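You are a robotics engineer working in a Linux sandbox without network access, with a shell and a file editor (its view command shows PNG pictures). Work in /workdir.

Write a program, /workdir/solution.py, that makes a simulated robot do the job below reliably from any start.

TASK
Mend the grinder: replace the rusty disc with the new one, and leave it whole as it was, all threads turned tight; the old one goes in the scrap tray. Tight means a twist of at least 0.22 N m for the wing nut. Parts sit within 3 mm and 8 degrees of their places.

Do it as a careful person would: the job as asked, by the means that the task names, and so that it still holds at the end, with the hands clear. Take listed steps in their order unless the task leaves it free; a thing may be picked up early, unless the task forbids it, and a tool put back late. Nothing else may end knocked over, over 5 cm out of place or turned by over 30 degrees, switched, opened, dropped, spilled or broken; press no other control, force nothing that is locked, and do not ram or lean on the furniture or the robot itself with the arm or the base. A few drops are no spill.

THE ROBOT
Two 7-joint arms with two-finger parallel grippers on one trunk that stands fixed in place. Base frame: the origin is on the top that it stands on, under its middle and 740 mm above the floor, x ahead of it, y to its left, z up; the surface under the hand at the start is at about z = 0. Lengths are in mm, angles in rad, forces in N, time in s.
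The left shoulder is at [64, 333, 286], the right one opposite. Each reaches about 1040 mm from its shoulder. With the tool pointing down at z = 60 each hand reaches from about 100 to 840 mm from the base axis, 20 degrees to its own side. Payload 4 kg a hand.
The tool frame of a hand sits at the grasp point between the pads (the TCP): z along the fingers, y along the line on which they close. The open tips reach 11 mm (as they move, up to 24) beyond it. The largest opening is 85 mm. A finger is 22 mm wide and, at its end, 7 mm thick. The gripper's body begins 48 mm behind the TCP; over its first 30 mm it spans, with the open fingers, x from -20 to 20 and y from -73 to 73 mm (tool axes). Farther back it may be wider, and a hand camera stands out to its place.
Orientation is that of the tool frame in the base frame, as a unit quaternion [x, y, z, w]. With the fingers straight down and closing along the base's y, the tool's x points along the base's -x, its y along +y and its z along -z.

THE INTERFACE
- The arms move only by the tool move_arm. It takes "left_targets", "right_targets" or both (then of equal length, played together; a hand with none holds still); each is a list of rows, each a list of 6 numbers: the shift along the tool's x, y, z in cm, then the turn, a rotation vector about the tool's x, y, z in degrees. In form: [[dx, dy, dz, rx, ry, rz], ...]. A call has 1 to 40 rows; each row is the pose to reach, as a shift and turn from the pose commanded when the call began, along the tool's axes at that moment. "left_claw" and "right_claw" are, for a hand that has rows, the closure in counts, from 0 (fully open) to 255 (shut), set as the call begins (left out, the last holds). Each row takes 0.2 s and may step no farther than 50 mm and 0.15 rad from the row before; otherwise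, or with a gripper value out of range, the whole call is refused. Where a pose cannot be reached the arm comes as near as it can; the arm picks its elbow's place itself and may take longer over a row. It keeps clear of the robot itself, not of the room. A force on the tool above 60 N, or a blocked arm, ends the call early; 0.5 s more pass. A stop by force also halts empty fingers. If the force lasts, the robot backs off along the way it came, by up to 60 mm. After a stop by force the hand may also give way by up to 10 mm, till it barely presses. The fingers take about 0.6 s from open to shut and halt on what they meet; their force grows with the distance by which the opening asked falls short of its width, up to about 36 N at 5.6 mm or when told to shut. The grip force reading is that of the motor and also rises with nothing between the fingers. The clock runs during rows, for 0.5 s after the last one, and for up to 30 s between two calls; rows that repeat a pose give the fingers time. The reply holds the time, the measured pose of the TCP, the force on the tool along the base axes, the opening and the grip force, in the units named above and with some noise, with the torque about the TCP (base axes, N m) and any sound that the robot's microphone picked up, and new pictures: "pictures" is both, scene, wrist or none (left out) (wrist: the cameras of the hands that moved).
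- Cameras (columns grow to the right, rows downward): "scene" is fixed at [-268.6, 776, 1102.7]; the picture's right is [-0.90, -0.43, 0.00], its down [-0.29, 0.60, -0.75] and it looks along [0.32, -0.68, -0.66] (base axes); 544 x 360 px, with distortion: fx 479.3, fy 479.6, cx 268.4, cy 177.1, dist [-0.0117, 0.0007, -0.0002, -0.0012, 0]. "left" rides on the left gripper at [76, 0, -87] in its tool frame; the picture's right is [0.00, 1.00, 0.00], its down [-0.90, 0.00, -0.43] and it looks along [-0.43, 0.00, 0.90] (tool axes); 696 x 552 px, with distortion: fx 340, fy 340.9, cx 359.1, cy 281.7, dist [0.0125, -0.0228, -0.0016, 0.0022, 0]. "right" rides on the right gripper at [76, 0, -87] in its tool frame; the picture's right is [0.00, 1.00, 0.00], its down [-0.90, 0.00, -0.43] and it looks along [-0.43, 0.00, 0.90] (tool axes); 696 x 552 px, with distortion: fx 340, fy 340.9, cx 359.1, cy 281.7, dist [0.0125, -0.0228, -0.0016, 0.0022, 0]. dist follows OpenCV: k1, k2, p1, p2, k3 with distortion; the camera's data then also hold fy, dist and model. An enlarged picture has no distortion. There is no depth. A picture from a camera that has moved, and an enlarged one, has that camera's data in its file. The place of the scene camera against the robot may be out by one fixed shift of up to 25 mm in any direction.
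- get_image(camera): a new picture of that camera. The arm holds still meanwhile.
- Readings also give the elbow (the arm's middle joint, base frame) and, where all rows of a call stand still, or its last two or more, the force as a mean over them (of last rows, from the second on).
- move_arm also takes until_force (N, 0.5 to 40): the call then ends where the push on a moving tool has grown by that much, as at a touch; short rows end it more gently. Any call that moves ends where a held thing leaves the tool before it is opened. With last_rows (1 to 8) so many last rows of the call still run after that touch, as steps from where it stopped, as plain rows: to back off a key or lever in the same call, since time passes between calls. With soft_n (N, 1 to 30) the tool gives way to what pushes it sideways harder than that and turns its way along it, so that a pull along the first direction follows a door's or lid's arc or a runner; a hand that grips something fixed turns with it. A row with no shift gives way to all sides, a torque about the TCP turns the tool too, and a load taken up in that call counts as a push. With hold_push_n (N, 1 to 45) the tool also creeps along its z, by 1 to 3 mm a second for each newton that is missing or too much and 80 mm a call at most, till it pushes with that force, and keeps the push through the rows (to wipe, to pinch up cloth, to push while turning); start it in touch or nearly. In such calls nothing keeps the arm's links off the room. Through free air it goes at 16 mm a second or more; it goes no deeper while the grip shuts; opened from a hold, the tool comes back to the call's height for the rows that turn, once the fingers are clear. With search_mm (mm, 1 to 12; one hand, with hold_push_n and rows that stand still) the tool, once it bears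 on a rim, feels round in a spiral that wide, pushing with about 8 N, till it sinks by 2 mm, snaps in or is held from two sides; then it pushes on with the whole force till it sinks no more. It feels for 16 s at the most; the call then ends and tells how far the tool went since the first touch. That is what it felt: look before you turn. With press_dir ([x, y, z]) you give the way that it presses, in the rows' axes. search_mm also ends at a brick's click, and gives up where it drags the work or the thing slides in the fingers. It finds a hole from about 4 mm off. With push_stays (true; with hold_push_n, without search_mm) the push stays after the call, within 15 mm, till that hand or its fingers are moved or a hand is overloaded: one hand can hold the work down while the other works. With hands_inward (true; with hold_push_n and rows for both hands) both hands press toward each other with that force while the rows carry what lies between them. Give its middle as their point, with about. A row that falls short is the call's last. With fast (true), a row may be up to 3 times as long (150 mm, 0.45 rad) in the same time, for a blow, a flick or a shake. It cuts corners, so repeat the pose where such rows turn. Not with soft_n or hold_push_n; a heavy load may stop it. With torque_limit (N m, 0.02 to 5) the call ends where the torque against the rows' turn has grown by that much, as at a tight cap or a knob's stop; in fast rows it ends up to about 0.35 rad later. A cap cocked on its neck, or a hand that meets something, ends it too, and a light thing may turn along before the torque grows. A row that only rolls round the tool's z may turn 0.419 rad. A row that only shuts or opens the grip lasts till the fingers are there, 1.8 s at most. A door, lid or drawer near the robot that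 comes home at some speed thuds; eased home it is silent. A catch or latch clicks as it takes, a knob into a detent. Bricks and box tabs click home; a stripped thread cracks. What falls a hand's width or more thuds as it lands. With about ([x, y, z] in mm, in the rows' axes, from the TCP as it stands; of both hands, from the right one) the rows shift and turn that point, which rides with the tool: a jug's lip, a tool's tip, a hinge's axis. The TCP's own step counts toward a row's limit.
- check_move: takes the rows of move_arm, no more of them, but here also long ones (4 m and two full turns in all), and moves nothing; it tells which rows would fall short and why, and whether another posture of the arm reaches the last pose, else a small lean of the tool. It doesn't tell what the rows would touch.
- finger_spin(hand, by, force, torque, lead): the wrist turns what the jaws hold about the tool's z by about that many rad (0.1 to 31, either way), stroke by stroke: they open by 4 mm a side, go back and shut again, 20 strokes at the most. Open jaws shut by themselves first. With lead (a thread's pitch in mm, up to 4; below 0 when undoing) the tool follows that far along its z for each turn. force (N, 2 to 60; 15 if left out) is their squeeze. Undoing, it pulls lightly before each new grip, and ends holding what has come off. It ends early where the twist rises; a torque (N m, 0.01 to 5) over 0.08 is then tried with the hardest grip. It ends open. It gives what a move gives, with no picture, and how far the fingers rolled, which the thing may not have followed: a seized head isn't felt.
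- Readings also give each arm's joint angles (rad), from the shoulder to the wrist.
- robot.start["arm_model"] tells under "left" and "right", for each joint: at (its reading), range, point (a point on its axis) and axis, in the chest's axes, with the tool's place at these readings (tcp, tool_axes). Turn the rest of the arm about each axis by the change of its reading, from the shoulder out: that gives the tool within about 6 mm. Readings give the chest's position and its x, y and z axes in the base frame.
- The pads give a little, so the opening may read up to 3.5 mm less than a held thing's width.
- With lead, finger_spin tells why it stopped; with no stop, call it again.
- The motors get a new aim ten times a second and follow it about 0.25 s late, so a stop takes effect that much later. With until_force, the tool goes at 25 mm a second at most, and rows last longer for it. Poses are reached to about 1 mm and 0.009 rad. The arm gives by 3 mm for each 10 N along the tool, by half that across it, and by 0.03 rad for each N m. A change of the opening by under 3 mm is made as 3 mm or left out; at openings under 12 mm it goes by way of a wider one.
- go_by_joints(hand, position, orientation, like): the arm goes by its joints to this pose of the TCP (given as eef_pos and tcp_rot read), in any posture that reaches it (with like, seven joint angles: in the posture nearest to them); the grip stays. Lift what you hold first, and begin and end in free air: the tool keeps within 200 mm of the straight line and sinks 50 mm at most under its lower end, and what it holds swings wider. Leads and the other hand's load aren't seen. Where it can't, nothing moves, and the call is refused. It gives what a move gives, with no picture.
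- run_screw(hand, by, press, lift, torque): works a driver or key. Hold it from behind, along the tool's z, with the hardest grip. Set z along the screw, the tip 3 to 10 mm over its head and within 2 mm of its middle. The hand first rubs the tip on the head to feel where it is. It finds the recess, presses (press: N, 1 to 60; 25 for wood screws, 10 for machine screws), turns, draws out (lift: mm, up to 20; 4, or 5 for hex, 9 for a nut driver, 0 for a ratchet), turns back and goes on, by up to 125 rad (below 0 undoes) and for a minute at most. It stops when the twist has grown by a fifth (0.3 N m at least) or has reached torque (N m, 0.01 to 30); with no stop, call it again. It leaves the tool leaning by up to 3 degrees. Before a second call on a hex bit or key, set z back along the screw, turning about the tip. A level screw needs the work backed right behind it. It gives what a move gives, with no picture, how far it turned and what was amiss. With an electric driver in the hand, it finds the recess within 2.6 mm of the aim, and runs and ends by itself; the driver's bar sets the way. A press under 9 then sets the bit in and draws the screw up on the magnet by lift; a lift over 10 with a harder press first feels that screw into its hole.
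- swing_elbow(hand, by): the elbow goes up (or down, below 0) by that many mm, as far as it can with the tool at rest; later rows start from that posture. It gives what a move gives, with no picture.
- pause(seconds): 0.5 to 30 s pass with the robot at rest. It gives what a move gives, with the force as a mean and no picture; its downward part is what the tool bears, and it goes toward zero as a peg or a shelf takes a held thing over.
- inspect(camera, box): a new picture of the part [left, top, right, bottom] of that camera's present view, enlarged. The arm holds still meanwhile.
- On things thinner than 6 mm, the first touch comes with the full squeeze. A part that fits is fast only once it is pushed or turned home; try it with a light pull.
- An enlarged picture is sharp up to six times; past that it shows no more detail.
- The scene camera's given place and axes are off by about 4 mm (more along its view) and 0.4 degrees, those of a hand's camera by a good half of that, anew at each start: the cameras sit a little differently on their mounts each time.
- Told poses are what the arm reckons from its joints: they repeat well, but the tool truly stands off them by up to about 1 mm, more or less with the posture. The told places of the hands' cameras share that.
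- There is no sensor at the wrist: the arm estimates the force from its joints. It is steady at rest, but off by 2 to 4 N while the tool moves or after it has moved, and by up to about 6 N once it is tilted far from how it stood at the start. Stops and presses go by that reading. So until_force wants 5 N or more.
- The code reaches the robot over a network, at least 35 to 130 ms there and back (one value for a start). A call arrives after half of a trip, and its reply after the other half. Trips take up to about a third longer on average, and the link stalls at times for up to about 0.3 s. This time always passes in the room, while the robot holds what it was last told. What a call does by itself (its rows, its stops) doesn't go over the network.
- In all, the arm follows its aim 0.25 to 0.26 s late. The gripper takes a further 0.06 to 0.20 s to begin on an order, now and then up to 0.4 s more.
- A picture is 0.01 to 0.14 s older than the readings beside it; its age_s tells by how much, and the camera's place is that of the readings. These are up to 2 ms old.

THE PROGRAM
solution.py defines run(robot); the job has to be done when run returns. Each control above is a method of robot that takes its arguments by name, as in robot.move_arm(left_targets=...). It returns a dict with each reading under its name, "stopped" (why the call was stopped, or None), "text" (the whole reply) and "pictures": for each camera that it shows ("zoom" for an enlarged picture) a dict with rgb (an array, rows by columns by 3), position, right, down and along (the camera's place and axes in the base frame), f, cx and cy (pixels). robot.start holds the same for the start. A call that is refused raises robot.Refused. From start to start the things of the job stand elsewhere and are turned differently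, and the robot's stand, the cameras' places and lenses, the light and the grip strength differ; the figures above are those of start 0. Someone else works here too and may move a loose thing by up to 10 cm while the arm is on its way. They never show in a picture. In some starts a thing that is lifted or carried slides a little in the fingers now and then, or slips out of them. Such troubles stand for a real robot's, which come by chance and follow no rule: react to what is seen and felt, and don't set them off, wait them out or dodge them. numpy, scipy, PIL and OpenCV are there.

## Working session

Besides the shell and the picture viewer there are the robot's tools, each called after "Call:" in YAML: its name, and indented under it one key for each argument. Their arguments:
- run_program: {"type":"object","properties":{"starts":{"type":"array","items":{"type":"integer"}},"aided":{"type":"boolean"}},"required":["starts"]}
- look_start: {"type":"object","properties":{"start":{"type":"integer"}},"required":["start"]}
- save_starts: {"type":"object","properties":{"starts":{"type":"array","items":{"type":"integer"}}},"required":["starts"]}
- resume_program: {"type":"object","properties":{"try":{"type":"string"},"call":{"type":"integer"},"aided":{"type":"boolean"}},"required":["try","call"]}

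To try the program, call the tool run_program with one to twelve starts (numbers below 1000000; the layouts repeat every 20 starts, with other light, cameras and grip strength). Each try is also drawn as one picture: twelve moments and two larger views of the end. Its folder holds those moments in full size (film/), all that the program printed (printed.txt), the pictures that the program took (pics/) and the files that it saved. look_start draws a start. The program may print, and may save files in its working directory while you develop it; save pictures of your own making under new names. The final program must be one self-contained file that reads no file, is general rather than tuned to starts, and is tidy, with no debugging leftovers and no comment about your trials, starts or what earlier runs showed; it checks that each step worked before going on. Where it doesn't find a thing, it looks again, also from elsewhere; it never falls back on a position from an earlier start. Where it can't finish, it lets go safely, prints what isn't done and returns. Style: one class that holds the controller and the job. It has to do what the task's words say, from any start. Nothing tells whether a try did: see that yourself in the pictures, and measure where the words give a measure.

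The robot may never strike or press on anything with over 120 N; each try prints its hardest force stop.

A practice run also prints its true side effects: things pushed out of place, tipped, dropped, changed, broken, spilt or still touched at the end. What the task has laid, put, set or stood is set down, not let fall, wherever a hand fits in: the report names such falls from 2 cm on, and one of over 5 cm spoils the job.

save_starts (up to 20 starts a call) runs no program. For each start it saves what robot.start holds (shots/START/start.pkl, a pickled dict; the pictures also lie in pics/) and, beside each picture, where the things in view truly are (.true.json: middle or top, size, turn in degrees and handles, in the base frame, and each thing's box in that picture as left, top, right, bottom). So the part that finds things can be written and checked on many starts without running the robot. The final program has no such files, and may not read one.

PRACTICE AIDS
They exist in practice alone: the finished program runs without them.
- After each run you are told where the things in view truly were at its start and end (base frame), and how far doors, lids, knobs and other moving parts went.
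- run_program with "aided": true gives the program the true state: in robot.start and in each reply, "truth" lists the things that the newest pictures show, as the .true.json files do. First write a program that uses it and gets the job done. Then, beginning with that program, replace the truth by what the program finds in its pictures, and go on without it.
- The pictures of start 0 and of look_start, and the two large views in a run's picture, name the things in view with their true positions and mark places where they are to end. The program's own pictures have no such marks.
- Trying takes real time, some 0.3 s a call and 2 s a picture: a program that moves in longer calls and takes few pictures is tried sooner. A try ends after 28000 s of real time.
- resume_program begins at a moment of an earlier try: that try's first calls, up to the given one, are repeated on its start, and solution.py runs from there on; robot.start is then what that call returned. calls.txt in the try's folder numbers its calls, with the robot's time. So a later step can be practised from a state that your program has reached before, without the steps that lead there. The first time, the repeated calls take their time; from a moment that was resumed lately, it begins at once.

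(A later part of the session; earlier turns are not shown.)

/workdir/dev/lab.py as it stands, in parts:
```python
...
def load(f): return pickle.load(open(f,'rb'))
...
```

```bash
cd /workdir && cat src/d_vision.py dev/lab.py dev/base.py dev/dims.py dev/dims.json
```

```text
    # ------------------------------------------------------------ pictures

    def make_view(self, picture, hand=None):
        """An undistorted picture with its camera; a hand's camera gets its calibration."""
        rgb = np.ascontiguousarray(picture["rgb"])
        matrix = np.array([[picture["f"], 0, picture["cx"]],
                           [0, picture.get("fy", picture["f"]), picture["cy"]], [0, 0, 1]])
        if "dist" in picture:
            rgb = cv2.undistort(rgb, matrix, np.array(picture["dist"], float))
        camera = np.eye(4)
        axes = np.c_[picture["right"], picture["down"], picture["along"]]
        camera[:3, :3] = Rotation.from_matrix(axes).as_matrix()
        camera[:3, 3] = picture["position"]
        view = {"rgb": rgb.astype(np.float32), "matrix": matrix, "camera": camera, "blockers": []}
        if hand in self.mount:
            view["camera"] = camera @ self.correction[hand]
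            view["tool"] = view["camera"] @ np.linalg.inv(self.mount[hand])
            planes = [ConvexHull(body).equations for body in finger_bodies(self.opening(hand))]
            view["blockers"] = [({"planes": planes}, view["tool"])]
        return view

    @staticmethod
    def project(view, points):
        """Pixels and depths of points of the base frame."""
        local = (np.asarray(points, float) - view["camera"][:3, 3]) @ view["camera"][:3, :3]
        depth = np.maximum(local[..., 2], 1e-3)
        return (local[..., :2] / depth[..., None] * np.diag(view["matrix"])[:2]
                + view["matrix"][:2, 2]), depth

    @staticmethod
    def hidden(eye, points, things):
        """Which points have one of the (shape, pose) things between them and the eye."""
        result = np.zeros(len(points), bool)
        for shape, pose in things:
            back = np.linalg.inv(pose)
            start = moved(back, points)
            ray = moved(back, eye) - start
            for planes in shape["planes"]:
                height = start @ planes[:, :3].T + planes[:, 3] + 0.1
                slope = ray @ planes[:, :3].T
                cut = -height / np.where(np.abs(slope) < 1e-9, 1e-9, slope)
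                enter = np.where(slope < 0, cut, 0).max(axis=1)
                leave = np.where(slope >= 0, cut, 1).min(axis=1)
                result |= enter < leave
        return result

    def outline(self, view, shape, pose, others=()):
        """Indices of the model's edge samples that this view shows."""
        eye = view["camera"][:3, 3]
        sight = moved(np.linalg.inv(pose), eye) - shape["points"]
        one = np.sum(sight * shape["one"], axis=1) >= 0
        other = np.sum(sight * shape["other"], axis=1) >= 0
        points = moved(pose, shape["points"])
        pixels, _ = self.project(view, points)
        inside = np.all((pixels > 3) & (pixels < np.array(view["rgb"].shape[1::-1]) - 4), axis=1)
        index = np.flatnonzero(inside & ((one != other) | (shape["sharp"] & one)))
        return index[~self.hidden(eye, points[index], [(shape, pose), *others, *view["blockers"]])]

    def edge_search(self, view, shape, pose, reach, others=()):
        """For each visible edge sample, the picture's edges that cross its normal within reach."""
        index = self.outline(view, shape, pose, others)
        if len(index) < 8:
            return None
        points = moved(pose, shape["points"][index])
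        pixels, depth = self.project(view, points)
        along = self.project(view, points + 0.1 * shape["tangents"][index] @ pose[:3, :3].T)[0] - pixels
        scale = view["matrix"][0, 0] / depth
        length = np.linalg.norm(along, axis=1) + 1e-9
        along /= length[:, None]
        normal = along[:, ::-1] * [1, -1]
        span = max(reach * np.median(scale), 3.0)
        stride = max(0.5, span / 24)
        steps = np.arange(-np.ceil(span / stride) - 3, np.ceil(span / stride) + 4) * stride
        profile = 0
        for side in np.array([-1.0, -0.5, 0.0, 0.5, 1.0]) * max(1.0, 0.3 * np.median(scale)):
            at = (pixels + side * along)[:, None] + steps[None, :, None] * normal[:, None]
            at = at.astype(np.float32)
            profile = profile + cv2.remap(view["rgb"], at[..., 0], at[..., 1], cv2.INTER_LINEAR,
                                          borderMode=cv2.BORDER_REPLICATE) / 5
        blur = max(1.0, 0.9 / stride)
        slope = ndimage.gaussian_filter1d(profile, blur, axis=1, order=1, mode="nearest") * blur * 2.5
        grey = slope.mean(axis=2, keepdims=True)
        contrast = np.sqrt(grey[..., 0] ** 2 + 4 * np.mean((slope - grey) ** 2, axis=2))
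        contrast /= 20 + 0.5 * profile.mean(axis=(1, 2))[:, None]
        before, here, after = contrast[:, :-2], contrast[:, 1:-1], contrast[:, 2:]
        peak = (here > before) & (here >= after) & (here > 0.04)
        offset = steps[1:-1] + stride * 0.5 * (before - after) / np.minimum(before - 2 * here + after, -1e-6) * peak
        return {"view": view, "points": shape["points"][index], "pixels": pixels, "normal": normal,
                "scale": scale, "offset": offset, "strength": peak * here / (here + 0.25),
                "weights": shape["weights"][index] * np.minimum(1, length / scale * 10)}

    def support(self, views, shape, pose, others=(), slack=0.35):
        """Share (0 to 1) of the model's visible edges that the pictures bear out."""
        found = total = 0.0
        for view in views:
            seen = self.edge_search(view, shape, pose, 3 * slack, others)
            if seen is not None:
                width = np.maximum(slack * seen["scale"], 0.8)[:, None]
                match = np.minimum(1, 2.5 * seen["strength"]) * np.exp(-0.5 * (seen["offset"] / width) ** 2)
                found += seen["weights"] @ match.max(axis=1)
                total += seen["weights"].sum()
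        return found / total if total else 0.0

    def fit(self, views, shape, pose, spread, reach=4.0, others=(), pivot=None):
        """Move a model onto the pictures' edges.

        spread says how far it may be off: mm along and degrees about the base axes.
        """
        spread = np.array(spread, float) * np.r_[1, 1, 1, np.radians([1, 1, 1])]
        pivot = pose[:3, 3] if pivot is None else pivot
        start, change = pose, np.zeros(6)

        def changed(by):
            motion = np.eye(4)
            motion[:3, :3] = Rotation.from_rotvec(by[3:] * spread[3:]).as_matrix()
            motion[:3, 3] = pivot + by[:3] * spread[:3] - motion[:3, :3] @ pivot
            return motion @ start

        def across(seen, at):
            pixels = self.project(seen["view"], moved(at, seen["points"]))[0]
            return np.sum((pixels - seen["pixels"]) * seen["normal"], axis=1)

        while reach > 0.3:
            searches = [self.edge_search(view, shape, pose, reach, others) for view in views]
            searches = [seen for seen in searches if seen is not None]
            nudged = [changed(change + 0.01 * axis) for axis in np.eye(6)]
            slopes = [np.stack([across(seen, at) for at in nudged], axis=1) / 0.01 for seen in searches]
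            step = np.zeros(6)
            for width in reach * np.array([0.5, 0.5, 0.4, 0.4, 0.3, 0.3]):
                normal_matrix, pull = np.eye(6), -(change + step)
                for seen, slope in zip(searches, slopes):
                    sigma = np.maximum(width * seen["scale"], 0.6)
                    miss = seen["offset"] - (slope @ step)[:, None]
                    belief = seen["strength"] ** 2 * np.exp(-0.5 * (miss / sigma[:, None]) ** 2)
                    belief /= belief.sum(axis=1, keepdims=True) + 0.04
                    weights = 0.3 * seen["weights"] / sigma ** 2
                    normal_matrix += slope.T @ (slope * (weights * belief.sum(axis=1))[:, None])
                    pull += slope.T @ (weights * np.sum(belief * miss, axis=1))
                step += np.linalg.solve(normal_matrix, pull)
            change += step
            pose = changed(change)
            reach *= 0.65
        return pose

import pickle,glob,json,sys,time
src=open('/workdir/src/a_head.py').read()+open('/workdir/src/b_models.py').read()
src+='''
class V:
    def __init__(s): s.mount={}; s.correction={}; s.open=85.1
    def opening(s,h): return s.open
'''+open('/workdir/src/d_vision.py').read()
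exec(src)
np.set_printoptions(precision=2,suppress=True,linewidth=200)
def load(f): return pickle.load(open(f,'rb'))
def pic(f): return list(load(f)['pictures'].values())[0]
NOM=np.eye(4); NOM[:3,:3]=np.array([[0,1,0],[-0.9026,0,-0.4305],[-0.4305,0,0.9026]]).T; NOM[:3,:3]=Rotation.from_matrix(NOM[:3,:3]).as_matrix(); NOM[:3,3]=76,0,-87
def tool_of(r,h):
    T=np.eye(4); T[:3,:3]=Rotation.from_quat(r[h+'_tcp_rot']).as_matrix(); T[:3,3]=r[h+'_eef_pos']; return T
def draw(v,view,things,k=1.0,gain=1.0):
    im=np.clip(view['rgb'][...,::-1]*gain,0,255).astype(np.uint8); im=cv2.resize(im,None,fx=k,fy=k,interpolation=cv2.INTER_CUBIC)
    for i,(sh,po) in enumerate(things):
        idx=v.outline(view,sh,po,[t for j,t in enumerate(things) if j!=i])
        px,_=v.project(view,moved(po,sh['points'][idx]))
        for q in (px+0.5)*k-0.5: cv2.circle(im,(int(q[0]*16),int(q[1]*16)),16,[(0,255,0),(255,0,255),(0,255,255),(255,255,0),(0,0,255)][i%5],-1,cv2.LINE_AA,4)
    return im
def sheet(ims,cols,f='/workdir/dev/t.png'):
    H=max(i.shape[0] for i in ims);W=max(i.shape[1] for i in ims)
    out=np.zeros((H*((len(ims)+cols-1)//cols),W*cols,3),np.uint8)
    for n,i in enumerate(ims): out[n//cols*H:n//cols*H+i.shape[0],n%cols*W:n%cols*W+i.shape[1]]=i
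    cv2.imwrite(f,out)
def six(T): return np.r_[T[:3,3],np.degrees(Rotation.from_matrix(T[:3,:3]).as_rotvec())]
def calibrated(start,h):
    v=V(); d=load(f'/workdir/shots/{start}/start.pkl'); w=v.make_view(d['pictures'][h]); told=w['camera'].copy(); w['camera']=NOM.copy()
    T=v.fit([w],pad_shape(),np.eye(4),[2,2,2,.25,.25,.25],reach=6,pivot=NOM[:3,3])
    v.mount[h]=np.linalg.inv(T)@NOM; v.correction[h]=np.linalg.inv(told)@tool_of(d,h)@v.mount[h]
    return v
def union(*parts):
    out={'bodies':[], 'planes':[]}
    keys=('points','tangents','one','other','sharp','weights')
    for k in keys: out[k]=[]
    for sh,po in parts:
        R=po[:3,:3]
        out['bodies']+=[moved(po,b) for b in sh['bodies']]
        out['planes']+=[np.c_[p[:,:3]@R.T,p[:,3]-p[:,:3]@R.T@po[:3,3]] for p in sh['planes']]
        out['points'].append(moved(po,sh['points']))
        for k in ('tangents','one','other'): out[k].append(sh[k]@R.T)
        for k in ('sharp','weights'): out[k].append(sh[k])
    for k in keys: out[k]=np.concatenate(out[k])
    return out
import pickle, time
import numpy as np
import cv2
from scipy.spatial.transform import Rotation as Rot

DOWN = np.diag([-1.0, 1.0, -1.0])
def rz(d):
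    return Rot.from_euler('z', d, degrees=True).as_matrix()
def down(yaw, pitch=0.0):
    return rz(yaw) @ DOWN @ Rot.from_euler('y', pitch, degrees=True).as_matrix()

class Dev:
    def __init__(s, robot):
        s.r = robot; s.last = robot.start; s.cmd={h:s.pose(h) for h in ('left','right')}; s.quiet=False
    def pose(s, h):
        return np.array(s.last[h+'_eef_pos'], float), Rot.from_quat(s.last[h+'_tcp_rot']).as_matrix()
    def note(s, tag, r, h):
        s.last = r
        p, R = s.pose(h)
        yaw = np.degrees(np.arctan2(-R[1,0], -R[0,0]))
        extra=[l for l in r['text'].split('\n') if not l.startswith(('left_','right_','clock','chest')) and 'joints allow' not in l]
        if not s.quiet or extra:
            print(f"[{tag}] t={r['clock']} p={np.round(p,1).tolist()} e={np.round(p-s.cmd[h][0],1).tolist()} yaw={yaw:.1f} F={r[h+'_wrist_force']} Tz={r[h+'_torque'][2]} o={r[h+'_opening']} stop={r['stopped']}", extra or '')
        return r
    def sync(s,h):
        s.cmd[h]=s.pose(h)
    def play(s,h,poses,claw=None,tag='',**kw):
        p0,R0=s.cmd[h]
        rows=[[*map(float,R0.T@(p-p0)/10),*map(float,np.degrees(Rot.from_matrix(R0.T@R).as_rotvec()))] for p,R in poses]
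        a = {h+'_targets': rows}
        if claw is not None: a[h+'_claw'] = int(claw)
        r=s.r.move_arm(**a, **kw); s.cmd[h]=poses[-1]
        s.note(tag,r,h)
        if r['stopped'] or 'out of reach' in r['text'] or 'hold_push_n' in kw or 'soft_n' in kw: s.sync(h)
        return r
    def go(s, h, p, R=None, claw=None, step=45., tag='go', hold=0, **kw):
        p0,R0=s.cmd[h]; p=np.array(p,float); R=R0 if R is None else R
        w = Rot.from_matrix(R0.T @ R).as_rotvec()
        n = int(max(1, np.ceil(np.linalg.norm(p-p0)/step), np.ceil(np.linalg.norm(w)/0.14)))
        return s.play(h,[(p0+(p-p0)*k/n,R0@Rot.from_rotvec(w*k/n).as_matrix()) for k in range(1,n+1)]+[(p,R)]*hold,claw,tag,**kw)
    def by(s,h,d,**kw):
        return s.go(h,s.cmd[h][0]+np.array(d,float),**kw)
    def claw(s, h, c, tag='claw'):
        return s.play(h,[s.cmd[h]],c,tag)
    def roll(s, h, deg, tag='roll', claw=None, wait=0, after=(), n=None, **kw):
        """deg: counter-clockwise from above"""
        p0,R0=s.cmd[h]
        n = n or int(np.ceil(abs(deg)/23.0))
        ps=[(p0,R0)]*wait+[(p0,R0@rz(-deg*k/n)) for k in range(1,n+1)]
        ps+=[(p0+np.array([0,0,z]),ps[-1][1]) for z in after]
        return s.play(h,ps,claw,tag,**kw)
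    def save(s, name, r):
        for c, p in r['pictures'].items():
            cv2.imwrite(f'{name}_{c}.png', np.ascontiguousarray(p['rgb'][..., ::-1]))
        pickle.dump(r, open(f'{name}.pkl', 'wb'))
    def snap(s, h, name):
        r = s.r.get_image(camera=h); s.save(name, r); return r
    def zoom(s, h, name, P, half):
        p,R=s.pose(h)
        d=R.T@(np.array(P)-p)-[76,0,-87]
        a=d@[-0.43,0,0.903]
        u=359+340*d[1]/a; v=282+340*(d@[-0.903,0,-0.43])/a
        b = [int(max(0,u-half)), int(max(0,v-half*0.79)), int(min(696,u+half)), int(min(552,v+half*0.79))]
        r = s.r.inspect(camera=h, box=b); s.save(name, r); return r
    def look(s, h, P, R, dist, name, half, up=0.0):
        along = R @ np.array([-0.43, 0, 0.903]); dn = R @ np.array([-0.903, 0, -0.43])
        cam = np.array(P) - along*dist + dn*up
        s.go(h, cam - R @ np.array([76., 0, -87]), R)
        return s.zoom(h,name,P,half)
    def truth(s, r, names):
        for t in r.get('truth',[]):
            if t['name'] in names: print('      ', t['name'], t.get('centre'), t.get('yaw'), t.get('tilt'), t.get('foot_top_z'))
    def hand(s, h, name, box=(250,250,470,424)):
        r=s.r.inspect(camera=h, box=list(box)); s.save(name,r); return r
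    def unscrew(d,h,N,yaw):
        d.go(h,[N[0],N[1],215],down(yaw),claw=90)
        d.go(h,[N[0],N[1],167],step=12)
        z=167
        for i in range(30):
            r=d.roll(h,180,claw=255,wait=4,after=[1.5,3.1,3.1],tag=f'undo{i}')
            z+=0.625
            if d.pose(h)[0][2]>z+1.5: break
            p,R=d.cmd[h]; p=np.array([p[0],p[1],z])
            d.quiet=True
            d.play(h,[(p,R)]*5+[(p,R@rz(180*k/8)) for k in range(1,9)],claw=90,tag='back')
            d.quiet=False
        return z
from lab import *
v=calibrated(1,'right')
P=dict(pl_r=47.5,pl_z=100.,pl_z0=92.,bw_r=52.,bw_z=92.,sh=12.,sh_z1=118.,sh_z=122.,sh_t=8.5,po_r=11.,po_z0=80.,po_z=130.,st_r=3.8,st_t=3.,st_z=151.,st_c=1.5,
 d_r=47.5,d_z0=2.,d_z1=7.,d_z2=16.,h_r=15.,h_z=28.,sq=13.,
 b_l=86.,b_w=12.,b_t=11.,b_h=4.8,bo_r=11.,bo_z=21.,sm_r=4.,t_l=17.,t_w=4.,t_z0=35.,t_z1=46.,t_c=2.,
 n_r=8.5,n_z=10.,n_h=4.5,w_t=1.9,w0x=5.6,w1z=2.,w2x=19.5,w2z=11.,w3x=21.,w3z=16.5,w4x=20.,w4z=20.5,w5x=16.5,w5z=21.8,w6x=12.,w6z=19.5)
if glob.glob('dims.json'): P=json.load(open('dims.json'))
def frame(p):
    b=[turned([(p['pl_r'],p['pl_z0']),(p['pl_r'],p['pl_z'])],sides=64),turned([(p['bw_r'],p['bw_z']-.2),(p['bw_r'],p['bw_z'])],sides=64),np.vstack([square(p['sh'],p['pl_z']),square(p['sh'],p['sh_z1']),square(p['sh_t'],p['sh_z'])])]
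    for x in (72,-72): b+=[turned([(p['po_r'],p['po_z0']),(p['po_r'],p['po_z'])],x),turned([(p['st_r'],130),(p['st_r'],p['st_z']-p['st_c']),(p['st_t'],p['st_z'])],x,sides=24)]
    return make_shape(b)
def disc(p): return make_shape([turned([(p['d_r'],p['d_z0']),(p['d_r'],p['d_z1']),(p['h_r'],p['d_z2'])],sides=64),turned([(p['h_r'],p['d_z2']),(p['h_r'],p['h_z'])],sides=48)],[square(p['sq'],p['h_z'])])
def bridge(p):
    l,w,a,b,c=p['t_l'],p['t_w'],p['t_z0'],p['t_z1'],p['t_c']
    h=np.vstack([block((-l,l),(c-w,w-c),(a+c,b-c)),block((c-l,l-c),(-w,w),(a+c,b-c)),block((c-l,l-c),(c-w,w-c),(a,b))])
    return make_shape([block((-p['b_l'],p['b_l']),(-p['b_w'],p['b_w']),(0,p['b_t'])),turned([(p['bo_r'],p['b_t']),(p['bo_r'],p['bo_z'])]),turned([(p['sm_r'],p['bo_z']),(p['sm_r'],36)],sides=16),h],[ring(p['b_h'],p['b_t'],s*72) for s in (1,-1)])
def nut(p):
    wing=[(p['w0x'],3),(8.5,p['w1z'])]+[(p[f'w{k}x'],p[f'w{k}z']) for k in range(2,7)]+[(p['w0x'],10)]
    return make_shape([turned([(p['n_r'],0),(p['n_r'],p['n_z'])])]+[np.array([[s*x,y,z] for x,z in wing for y in (-p['w_t'],p['w_t'])]) for s in (1,-1)],[ring(p['n_h'],p['n_z'])],spacing=1.)
G=pose_at(260,-200,0,-90); I=np.eye(4)
L0=[('f',I)];L1=L0+[('d',pose_at(z=100))];L2=L1+[('b',pose_at(z=130))];L3=L2+[('n',pose_at(x,0,141)) for x in (72,-72)]
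a,b='002_start1/','004_start1/'
groups=[([a+'a_z',a+'a_z1',a+'a_z2',a+'a_z3'],L3,G,85),([a+'b_z'],L3,G,85),([a+'c_z'],L3,G,85),([a+'d_z'],L3,G,85),([a+'e_z'],[('d',I)],pose_at(299,-436,0,-5),85),
([b+'nonuts',b+'stud_a'],L2,G,85),([b+'nonuts2',b+'stud_b'],L2,G,85),([b+'nobridge',b+'hub_a'],L1,G,85),([b+'nobridge2'],L1,G,85),([b+'bare',b+'shaft_a'],L0,G,85),([b+'bare2',b+'shaft_b',b+'stud_c'],L0,G,85),
([b+'br0'],L2,G,52),([b+'rd0'],L1,G,52),([b+'set0'],[('n',I)],pose_at(450,-131,0,5),55),([b+'tnut'],[('n',I)],pose_at(450,-131,0,5),85),([b+'tbridge'],[('b',I)],pose_at(520,-201,0,90),85),(['003_start1/h0'],L3,G,55)]
gs=[]
for fs,L,T,o in groups:
    v.open=o; gs.append([[v.make_view(pic(f'/workdir/runs/{f}.pkl'),'right') for f in fs],L,T,T])
mk={'f':frame,'d':disc,'b':bridge,'n':nut}
def owner(k): return 'n' if k[0] in 'nw' else 'd' if k[:2] in('d_','h_','sq') else 'b' if k[:2] in ('b_','bo','sm','t_') else 'f'
S={k:f(P) for k,f in mk.items()}
def total(kind,sh,slack):
    t=0
    for views,L,T0,T in gs:
        for i,(k,po) in enumerate(L):
            if k==kind: t+=sum(v.support([w],sh,T@po,[(S[k2],T@p2) for j,(k2,p2) in enumerate(L) if j!=i],slack) for w in views)
    return t
for it,step in enumerate(json.loads(sys.argv[1])):
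    for g in gs: g[3]=v.fit(g[0],union(*[(S[k],po) for k,po in g[1]]),g[2],[1,1,.4,.1,.1,.5],reach=2.5)
    for key in P:
        if key in ('b_l','b_w','b_t','h_z','po_z','d_r'): continue
        k=owner(key); opts=[dict(P,**{key:round(P[key]+d*step,2)}) for d in (0,-1,1)]
        sc=[total(k,mk[k](q),max(.15,step*.6)) for q in opts]; P=opts[int(np.argmax(np.array(sc)+[.003,0,0]))]; S[k]=mk[k](P)
    json.dump(P,open('dims.json','w'))
print(P)
for g,gg in zip(gs,groups):
    sh=union(*[(S[k],po) for k,po in g[1]]); g[3]=v.fit(g[0],sh,g[2],[2,2,1,.2,.2,1],reach=2.5)
    print(gg[0][0],g[3][:3,3]-g[2][:3,3],round(wrapped(yaw_of(g[3])-yaw_of(g[2])),2),round(v.support(g[0],sh,g[3]),2))
sheet([draw(v,gs[i][0][j],[(S[k],gs[i][3]@po) for k,po in gs[i][1]],.8) for i,j in ((10,0),(10,1),(4,0),(12,0),(13,0),(11,0))],3)
{"pl_r": 48.0, "pl_z": 100.12, "pl_z0": 93.0, "bw_r": 53.0, "bw_z": 93.38, "sh": 11.75, "sh_z1": 119.25, "sh_z": 122.25, "sh_t": 8.5, "po_r": 11.0, "po_z0": 80.5, "po_z": 130.0, "st_r": 3.93, "st_t": 3.0, "st_z": 151.12, "st_c": 1.38, "d_r": 47.5, "d_z0": 0.12, "d_z1": 7.5, "d_z2": 13.38, "h_r": 15.0, "h_z": 28.0, "sq": 12.75, "b_l": 86.0, "b_w": 12.0, "b_t": 11.0, "b_h": 4.8, "bo_r": 10.0, "bo_z": 22.12, "sm_r": 3.88, "t_l": 16.0, "t_w": 3.0, "t_z0": 34.0, "t_z1": 46.0, "t_c": 1.75, "n_r": 7.88, "n_z": 10.12, "n_h": 4.37, "w_t": 1.78, "w0x": 6.23, "w1z": 0.38, "w2x": 18.87, "w2z": 10.5, "w3x": 20.87, "w3z": 13.88, "w4x": 20.0, "w4z": 19.37, "w5x": 18.25, "w5z": 21.42, "w6x": 11.0, "w6z": 20.5}
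```

View /workdir/start0/pics/000_scene.png

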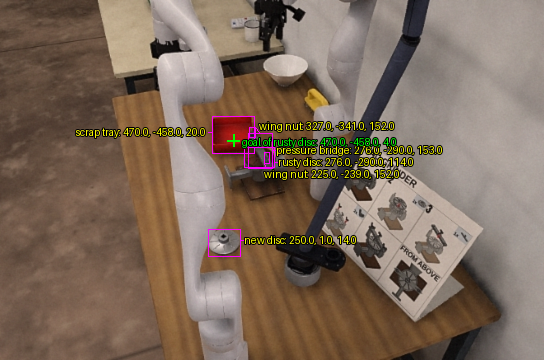

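View /workdir/start0/pics/000_right.png

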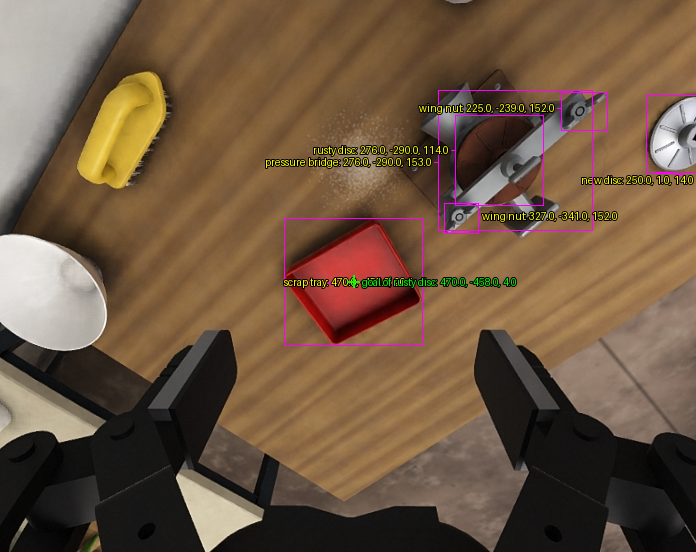

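```bash
cd /workdir && python3 - <<'E'
import json,pickle,numpy as np
for s in range(20):
    t=json.load(open(f'shots/{s}/pics/000_scene.true.json')) if False else None
import glob
print(glob.glob('shots/0/pics/*'))
print(open(glob.glob('shots/0/pics/*scene.true.json')[0]).read()[:2500])
d=pickle.load(open('shots/0/start.pkl','rb')); print(d.keys()); print(d['arm_model']['right']); print({k:(v if k!='rgb' else v.shape) for k,v in d['pictures']['right'].items()})
E
cat dev/col.py
```

```text
['shots/0/pics/000_scene.png', 'shots/0/pics/000_left.json', 'shots/0/pics/000_left.png', 'shots/0/pics/000_scene.json', 'shots/0/pics/000_scene.true.json', 'shots/0/pics/000_right.true.json', 'shots/0/pics/000_right.png', 'shots/0/pics/000_left.true.json', 'shots/0/pics/000_right.json']
{"time_s": 0.0, "things": [{"name": "new disc", "centre": [250.0, 1.0, 14.0], "size": [95.0, 95.0, 28.0], "yaw": 76.0, "tilt": 0, "foot_top_z": [0.0, 28.0], "box": [208, 229, 240, 256]}, {"name": "pressure bridge", "centre": [276.0, -290.0, 153.0], "size": [172.0, 24.0, 46.0], "yaw": 135.0, "tilt": 0, "foot_top_z": [130.0, 176.0], "box": [248, 133, 272, 168]}, {"name": "wing nut", "centre": [327.0, -341.0, 152.0], "size": [42.0, 17.0, 22.0], "yaw": 135.0, "tilt": 0, "foot_top_z": [141.0, 163.0], "box": [249, 127, 255, 137]}, {"name": "wing nut", "centre": [225.0, -239.0, 152.0], "size": [42.0, 17.0, 22.0], "yaw": 135.0, "tilt": 0, "foot_top_z": [141.0, 163.0], "box": [264, 152, 269, 163]}, {"name": "rusty disc", "centre": [276.0, -290.0, 114.0], "size": [95.0, 95.0, 28.0], "yaw": 135.0, "tilt": 0, "foot_top_z": [100.0, 128.0], "box": [244, 147, 274, 167]}, {"name": "scrap tray", "top": [470.0, -458.0, 4.0], "size": [164.0, 144.0], "yaw": 121.0}, {"name": "scrap tray", "centre": [470.0, -458.0, 20.0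], "size": [170.0, 150.0, 40.0], "yaw": 121.0, "tilt": 0, "foot_top_z": [0.0, 40.0], "box": [212, 116, 254, 153]}]}
dict_keys(['stopped', 'text', 'clock', 'left_eef_pos', 'left_tcp_rot', 'left_wrist_force', 'left_torque', 'left_opening', 'left_finger_force', 'left_joint angles', 'left_elbow', 'right_eef_pos', 'right_tcp_rot', 'right_wrist_force', 'right_torque', 'right_opening', 'right_finger_force', 'right_joint angles', 'right_elbow', 'chest position', 'chest axes', 'pictures', 'arm_model'])
{'at': [-0.85416, -0.09303, -0.33982, 1.55491, -0.03176, 1.67639, -2.62916], 'range': [[-3.05433, 3.05433], [-2.19911, 2.19911], [-3.05433, 3.05433], [0.03491, 2.53073], [-3.05433, 3.05433], [-2.04204, 2.04204], [-3.05433, 3.05433]], 'point': [[60.0, -330.0, -128.3], [55.9, -333.5, 0.0], [38.3, -323.0, 209.5], [28.6, -302.7, 418.8], [212.4, -398.9, 440.1], [304.4, -450.4, 451.0], [304.2, -450.0, 283.6]], 'axis': [[0.0, 0.0, 1.0], [0.754, 0.6568, 0.0], [0.061, -0.07, -0.9957], [0.493, 0.8695, -0.0309], [-0.8668, 0.4878, -0.1033], [0.4904, 0.8715, 0.0006], [0.0015, -0.0016, 1.0]], 'slides': [False, False, False, False, False, False, False], 'tcp': [304.0, -449.7, 141.5], 'tool_axes': [[-1.0, 0.0, 0.0015], [0.0, 1.0, 0.0016], [-0.0015, 0.0016, -1.0]]}
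{'position': array([ 228.3, -450.2,  515.1]), 'right': array([-2.0e-04,  1.0e+00,  1.3e-03]), 'down': array([ 9.041e-01, -4.000e-04,  4.273e-01]), 'along': array([ 0.4273,  0.0012, -0.9041]), 'f': 340.0, 'cx': 359.1, 'cy': 281.7, 'fy': 340.9, 'dist': array([ 0.0125, -0.0228, -0.0016,  0.0022,  0.    ]), 'model': 'radial', 'age_s': 0.11, 'rgb': (552, 696, 3)}
import pickle,json,numpy as np,cv2
np.set_printoptions(precision=2,suppress=True,linewidth=220)
def proj(p,P):
    d=np.atleast_2d(P)-p['position']; z=d@p['along']; x=d@p['right']/z; y=d@p['down']/z
    k1,k2,p1,p2,k3=p['dist']; r=x*x+y*y; g=1+k1*r+k2*r*r
    return np.c_[p['cx']+p['f']*(x*g+2*p1*x*y+p2*(r+2*x*x)),p['cy']+p['fy']*(y*g+p1*(r+2*y*y)+2*p2*x*y)]
rows={}
for s in range(20):
    d=pickle.load(open(f'shots/{s}/start.pkl','rb'))
    T={t['name']:t for t in json.load(open(f'shots/{s}/pics/000_left.true.json'))['things']}
    G=np.array(T['pressure bridge']['centre'][:2]); a=np.radians(T['pressure bridge']['yaw'])
    X=np.array([np.cos(a),np.sin(a)]);Y=np.array([-X[1],X[0]])
    for c in ['scene','left','right']:
        p=d['pictures'][c]; im=cv2.GaussianBlur(p['rgb'].astype(np.float32),(0,0),1)+4
        u=np.log(im[...,0]/im[...,1]); v=np.log(im[...,1]/im[...,2]); L=im.mean(2)
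        m=(u>0.1)&(u<0.5)&(v>0.35)&(v<1.0)&(L>40)
        w=np.array([np.median(u[m]),np.median(v[m]),np.median(L[m])])
        rows.setdefault('woodabs',[]).append(w)
        rows.setdefault('woodspread',[]).append([u[m].std(),v[m].std(),0])
        def at(name,pts):
            q=np.round(proj(p,np.array(pts))).astype(int)
            ok=(q[:,0]>0)&(q[:,1]>0)&(q[:,0]<im.shape[1])&(q[:,1]<(330 if c!='scene' else 360))
            if ok.sum()<len(pts)*0.7: return
            q=q[ok]; rows.setdefault(name,[]).append([np.median(u[q[:,1],q[:,0]])-w[0],np.median(v[q[:,1],q[:,0]])-w[1],np.median(L[q[:,1],q[:,0]])/w[2]])
        g=lambda x,y,z:[*(G+x*X+y*Y),z]
        if c=='scene': continue
        at('bridge',[g(x,0,141) for x in (-45,-35,-25,25,35,45)])
        at('rust',[g(x,y,110) for x in (-12,0,12) for y in (-38,-30,30,38)])
        at('plate',[g(x,y,10) for x in (-55,55) for y in (-45,-30,30,45)])
        at('flour',[g(-90+x,112+y,0) for x in (-10,0,10) for y in (-10,0,10)])
        D=np.array(T['new disc']['centre']); at('disc',[D+[30*np.cos(t),30*np.sin(t),-2] for t in range(7)])
        at('discshadow',[D+[54*np.cos(t),54*np.sin(t),-14] for t in range(7)])
        at('wall',[g(x,450,30) for x in (-50,0,50)])
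        if 'centre' in T.get('scrap tray',{}):
            D=np.array(T['scrap tray']['centre']); at('tray',[D+[30*np.cos(t),30*np.sin(t),-2] for t in range(7)])
for k,v in rows.items():
    v=np.array(v); print(k,len(v),*[np.percentile(v[:,i],[0,10,50,90,100]) for i in range(3)])
```

View /workdir/dev/scenes0.png

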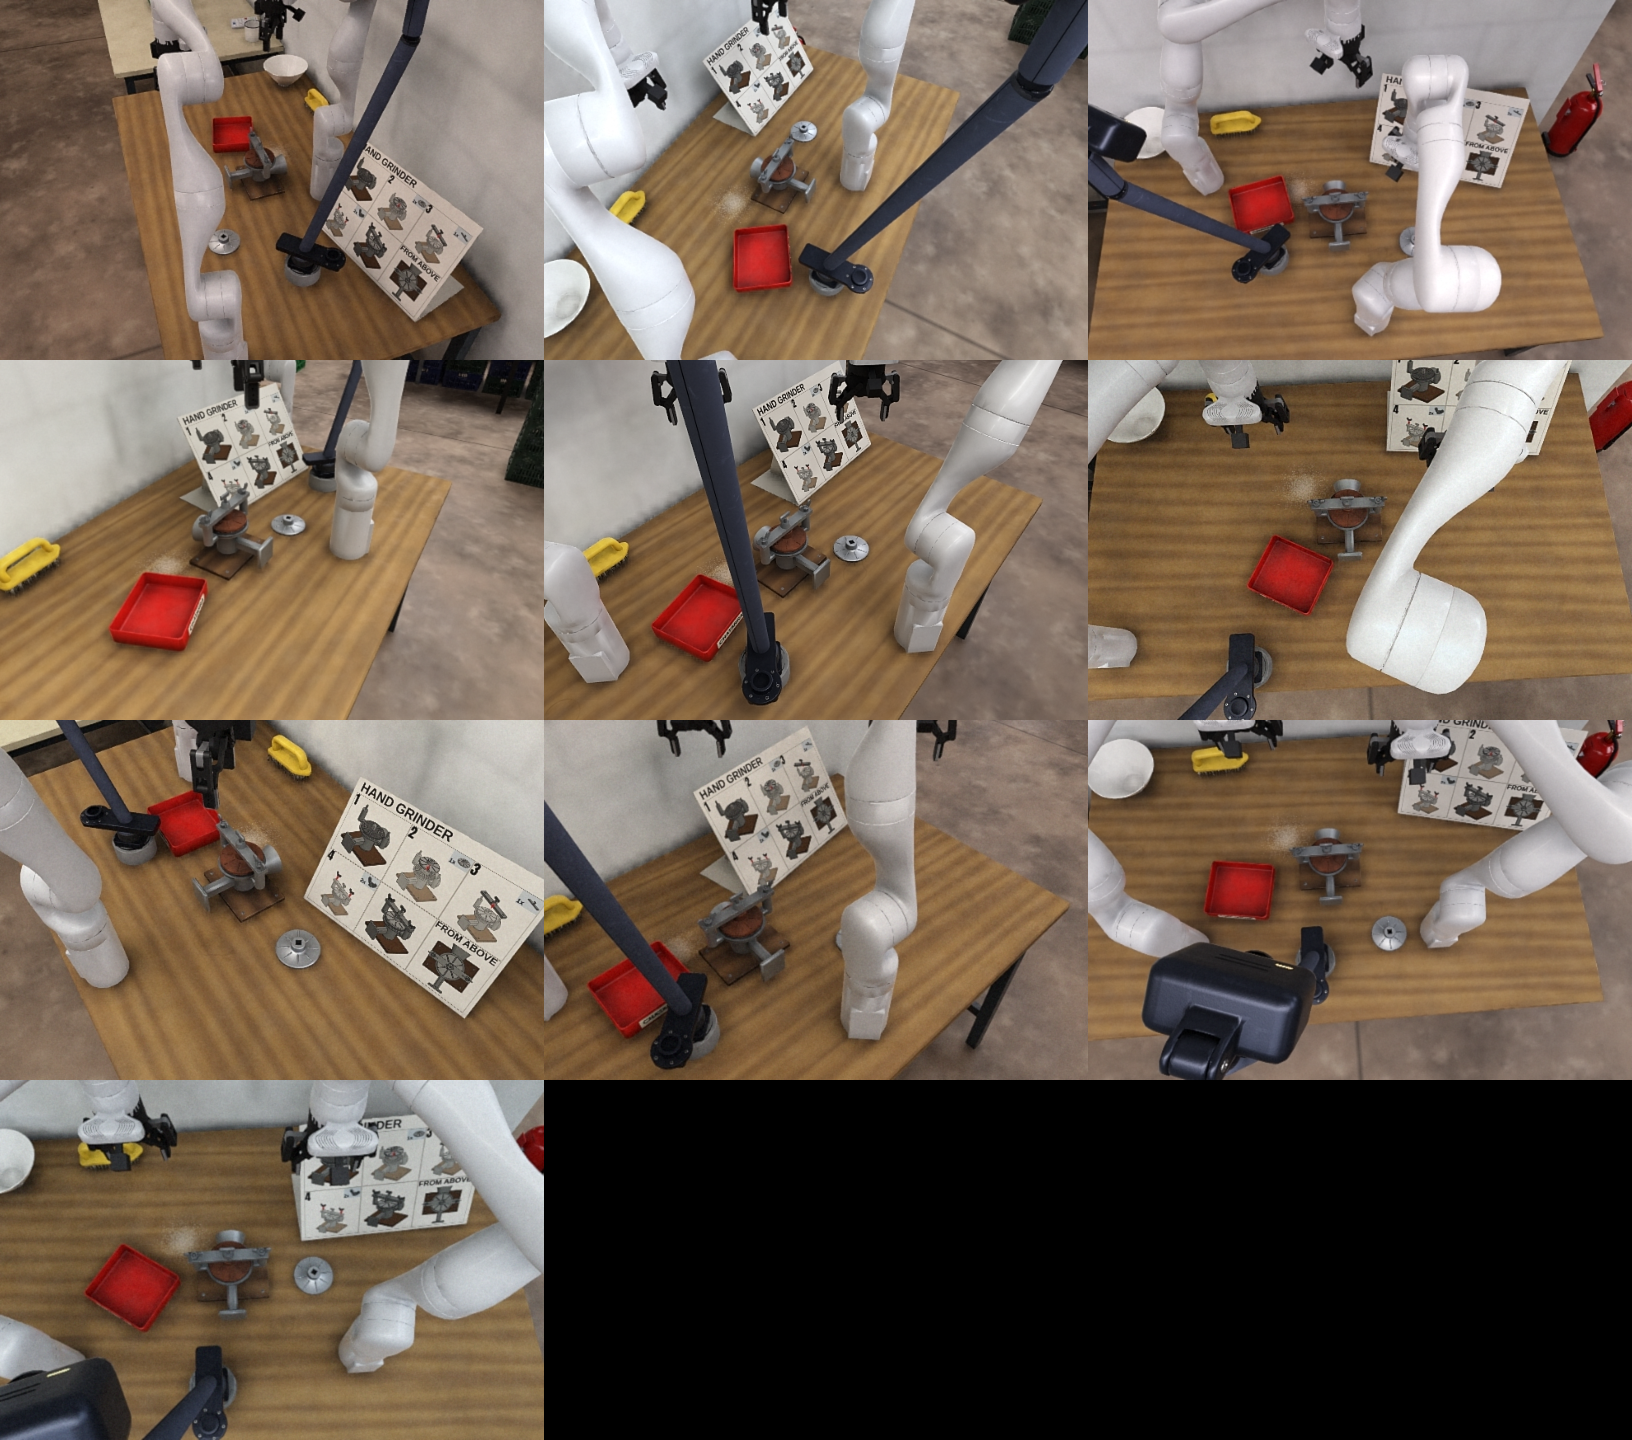

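View /workdir/dev/t.png

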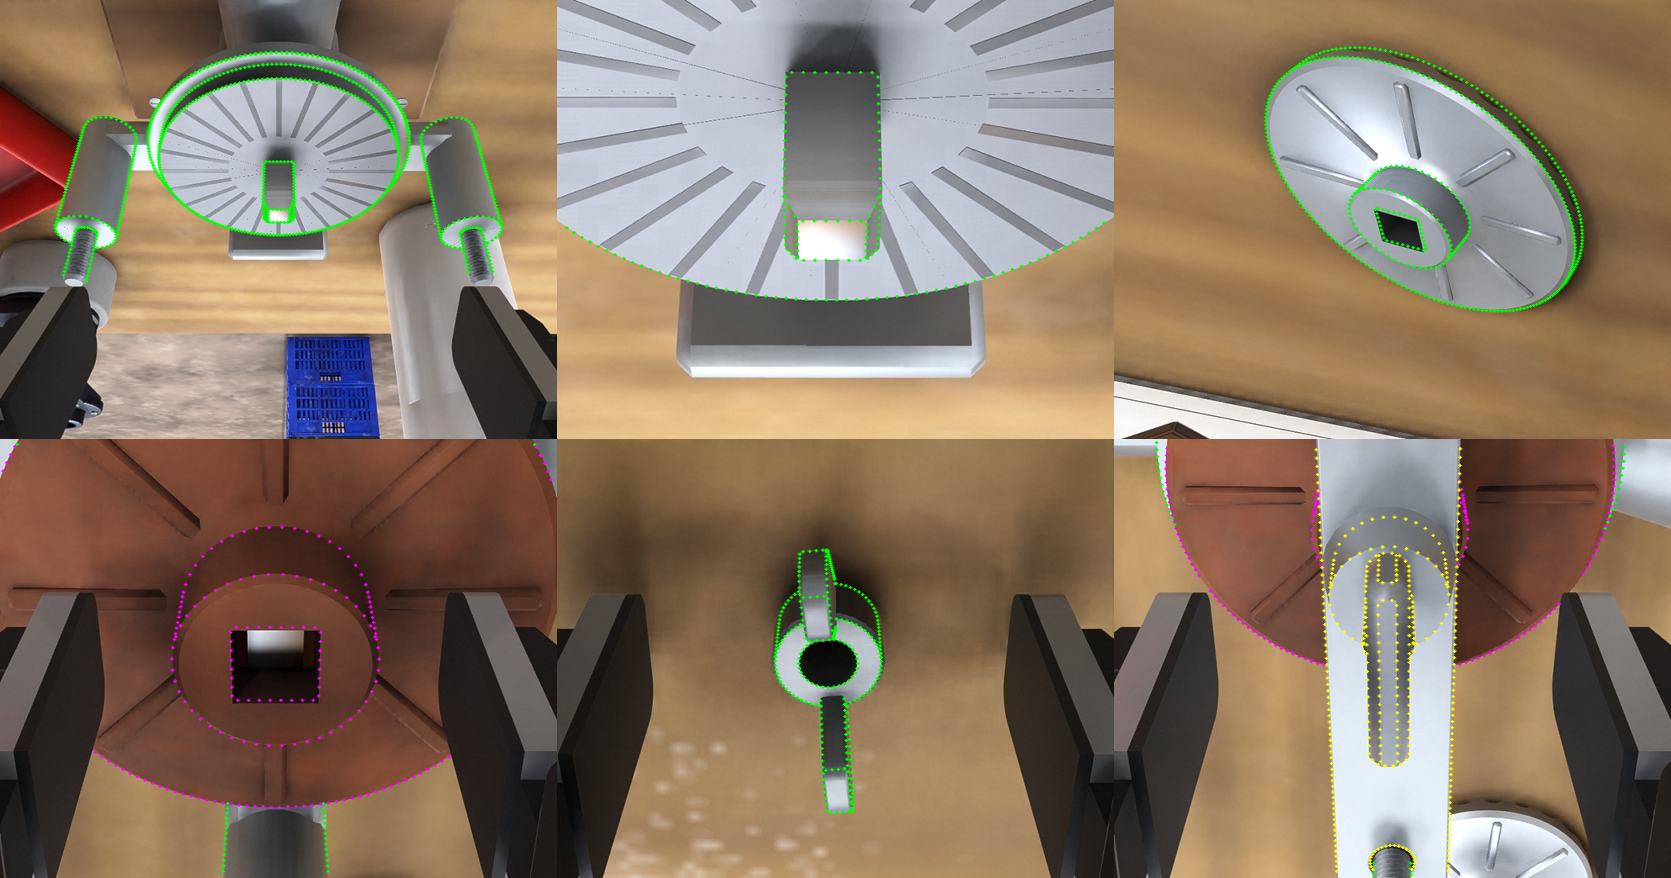

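```bash
cd /workdir && grep -rh -i -A3 "check\|reach" runs/*/printed.txt | cut -c1-420 | head -30; python3 - <<'E'
import json,pickle,numpy as np
d=pickle.load(open('shots/0/start.pkl','rb')); print(d['arm_model']['left']['axis'],d['arm_model']['left']['point'])
print(d['text'][:1500])
for s in range(20):
    T={}
    for c in ('scene','left','right'):
        for t in json.load(open(f'shots/{s}/pics/000_{c}.true.json'))['things']:
            if 'centre' in t: T[t['name']]=t
    d=pickle.load(open(f'shots/{s}/start.pkl','rb'))
    f=lambda n:(T[n]['centre'][:2]+[T[n]['yaw']]) if n in T else None
    print(s,'G',f('pressure bridge'),'D',f('new disc'),'T',f('scrap tray'),'L',np.round(d['left_eef_pos']).tolist(),round(d['left_joint angles'][6],1),'R',np.round(d['right_eef_pos']).tolist(),round(d['right_joint angles'][6],1))
E
```

```text
      ["right hand out of reach, approached as far as the arm can: row 3 (row 3: the arm would meet the robot's body; short by 11.0 mm and 0.122 rad)", "right joints allow a turn about the tool's z of: [0.524, 0.0]"]
[go] t=13.4 p=[177.2, -221.6, 258.5] yaw=15.2 z=[0.405, 0.111, -0.908] F=[-0.3, -0.2, 0.4] T=[-0.07, 0.01, 0.15] open=85.1 gf=0.1 j7=-2.429 stop=None
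      ["right hand out of reach, approached as far as the arm can: row 1 (row 1: the arm would meet the robot's body; short by 38.0 mm and 0.07 rad)", "right joints allow a turn about the tool's z of: [0.524, 0.0]"]
[go] t=14.5 p=[177.2, -221.6, 258.6] yaw=15.1 z=[0.406, 0.113, -0.907] F=[-0.4, 0.0, 0.3] T=[-0.08, -0.02, 0.15] open=85.1 gf=0.1 j7=-2.429 stop=None
      ["right hand out of reach, approached as far as the arm can: row 1 (row 1: the arm would meet the robot's body; short by 44.0 mm and 0.035 rad)", "right joints allow a turn about the tool's z of: [0.524, 0.0]"]
{'position': array([-91.7, 272.4, 933.6]), 'right': array([-0.894 , -0.4481,  0.    ]), 'down': array([-0.3687,  0.7356, -0.5683]), 'along': array([ 0.2546, -0.508 , -0.8229]), 'f': 934.0, 'cx': 418.8, 'cy': 460.3, 'age_s': 0.082, 'rgb': (358, 544, 3)}
--
every row is in reach
[claw] t=12.6 p=[259.9, -127.8, 166.8] yaw=90.0 z=[0.001, 0.007, -1.0] F=[1.5, 0.2, 0.1] T=[-0.06, 0.09, 0.11] open=16.7 gf=36.9 j7=-2.513 stop=None
      ["right joints allow a turn about the tool's z of: [0.524, -6.283]"]
[roll] t=13.7 p=[259.9, -127.8, 166.9] yaw=109.8 z=[-0.001, 0.006, -1.0] F=[-0.3, 1.3, -0.7] T=[-0.06, -0.09, 0.28] open=16.7 gf=37.3 j7=-2.279 stop=None
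[[0.0, 0.0, -1.0], [0.8235, 0.5673, 0.0], [0.266, -0.3861, 0.8833], [0.6971, 0.7099, 0.1004], [0.6374, -0.6777, 0.3667], [0.7284, 0.6852, 0.0002], [0.0023, -0.0022, -1.0]] [[60.0, 330.0, -128.3], [64.4, 333.0, 0.0], [125.6, 255.4, 185.9], [177.2, 169.7, 371.0], [305.6, 23.9, 446.8], [373.0, -48.0, 485.7], [373.2, -48.5, 318.2]]
clock: 0.0
left_eef_pos: [373.4, -48.6, 462.0]
left_tcp_rot: [-0.001, 1.0, -0.001, 0.001]
left_wrist_force: [-0.5, -0.2, 0.1]
left_torque: [0.06, -0.1, 0.03]
left_opening: 85.2
left_finger_force: 0.1
left_joint angles: [0.967, 0.489, 0.216, 0.716, -0.108, 1.943, 2.325]
left_elbow: [176.9, 169.8, 656.8]
right_eef_pos: [304.3, -449.4, 427.5]
right_tcp_rot: [0.0, 1.0, 0.001, -0.001]
right_wrist_force: [0.2, 0.3, -0.1]
right_torque: [-0.04, 0.04, -0.02]
right_opening: 85.2
right_finger_force: 0.0
right_joint angles: [-0.853, -0.093, -0.34, 1.555, -0.031, 1.676, -2.628]
right_elbow: [29.1, -303.1, 705.0]
chest position: [-0.1, -0.0, 285.8]
chest axes: [[1.0, 0.0004, 0.0], [-0.0004, 1.0, 0.0], [0.0, 0.0, 1.0]]
0 G [276.0, -290.0, 135.0] D [250.0, 1.0, 76.0] T [470.0, -458.0, 121.0] L [373.0, -49.0, 462.0] 2.3 R [304.0, -449.0, 428.0] -2.6
1 G [260.0, -200.0, -90.0] D [299.0, -436.0, -5.0] T None L [459.0, -23.0, 380.0] 2.5 R [358.0, -408.0, 422.0] -2.9
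2 G [219.0, -64.0, -45.0] D [307.0, -292.0, 21.0] T None L [375.0, 26.0, 461.0] 2.4 R [286.0, -245.0, 435.0] 2.4
3 G [361.0, 276.0, -135.0] D [180.0, 195.0, 142.0] T None L [335.0, 428.0, 445.0] -2.8 R [376.0, 5.0, 403.0] 2.3
4 G [290.0, -64.0, -45.0] D [334.0, -234.0, -76.0] T [143.0, 133.0, -33.0] L [363.0, 100.0, 386.0] 2.4 R [389.0, -246.0, 356.0] 2.4
5 G [360.0, -250.0, -90.0] D [351.0, -439.0, -156.0] T [218.0, -100.0, -117.0] L [453.0, -77.0, 331.0] 2.4 R [314.0, -444.0, 436.0] -2.7
6 G [290.0, -64.0, -45.0] D [442.0, -208.0, 7.0] T None L [369.0, 74.0, 418.0] 2.4 R [308.0, -215.0, 432.0] 2.5
7 G [219.0, -64.0, -45.0] D [260.0, -316.0, 72.0] T None L [458.0, 37.0, 360.0] 2.2 R [413.0, -401.0, 391.0] -2.8
8 G [260.0, -50.0, -90.0] D [61.0, -199.0, -88.0] T None L [368.0, 77.0, 432.0] 2.4 R [305.0, -221.0, 421.0] 2.5
9 G [260.0, -50.0, -90.0] D [249.0, -244.0, -38.0] T [240.0, 183.0, -124.0] L [367.0, 85.0, 375.0] 2.4 R [295.0, -233.0, 419.0] 2.5
10 G [361.0, -134.0, -45.0] D [536.0, -207.0, 148.0] T None L [459.0, -1.0, 419.0] 2.4 R [364.0, -280.0, 363.0] 2.1
11 G [361.0, -134.0, -45.0] D [529.0, -207.0, 141.0] T None L [459.0, 25.0, 388.0] 2.4 R [410.0, -481.0, 387.0] -2.6
12 G [361.0, -134.0, -45.0] D [458.0, -331.0, -43.0] T [264.0, 89.0, -55.0] L [460.0, -16.0, 386.0] 2.4 R [358.0, -289.0, 407.0] 2.4
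13 G [361.0, -134.0, -45.0] D [359.0, -342.0, 96.0] T None L [459.0, 22.0, 413.0] 2.5 R [432.0, -393.0, 375.0] -2.7
14 G [310.0, 300.0, -90.0] D [241.0, 119.0, -53.0] T [266.0, 528.0, -89.0] L [307.0, 448.0, 421.0] -2.6 R [376.0, 9.0, 331.0] 2.3
15 G [290.0, -64.0, -45.0] D [389.0, -201.0, 115.0] T None L [456.0, 50.0, 392.0] 2.5 R [329.0, -181.0, 404.0] 2.6
16 G [260.0, -50.0, -90.0] D [106.0, -157.0, -12.0] T None L [369.0, 73.0, 391.0] 2.5 R [380.0, -260.0, 357.0] 2.2
17 G [361.0, -134.0, -45.0] D [483.0, -327.0, 170.0] T [254.0, 86.0, -48.0] L [458.0, 36.0, 382.0] 2.5 R [307.0, -343.0, 452.0] -2.7
18 G [360.0, 250.0, -90.0] D [195.0, 101.0, 117.0] T [298.0, 466.0, -53.0] L [344.0, 524.0, 373.0] -2.5 R [372.0, 62.0, 331.0] 2.2
19 G [290.0, -64.0, -45.0] D [403.0, -212.0, 163.0] T None L [362.0, 102.0, 444.0] 2.4 R [489.0, -412.0, 358.0] -2.7
```

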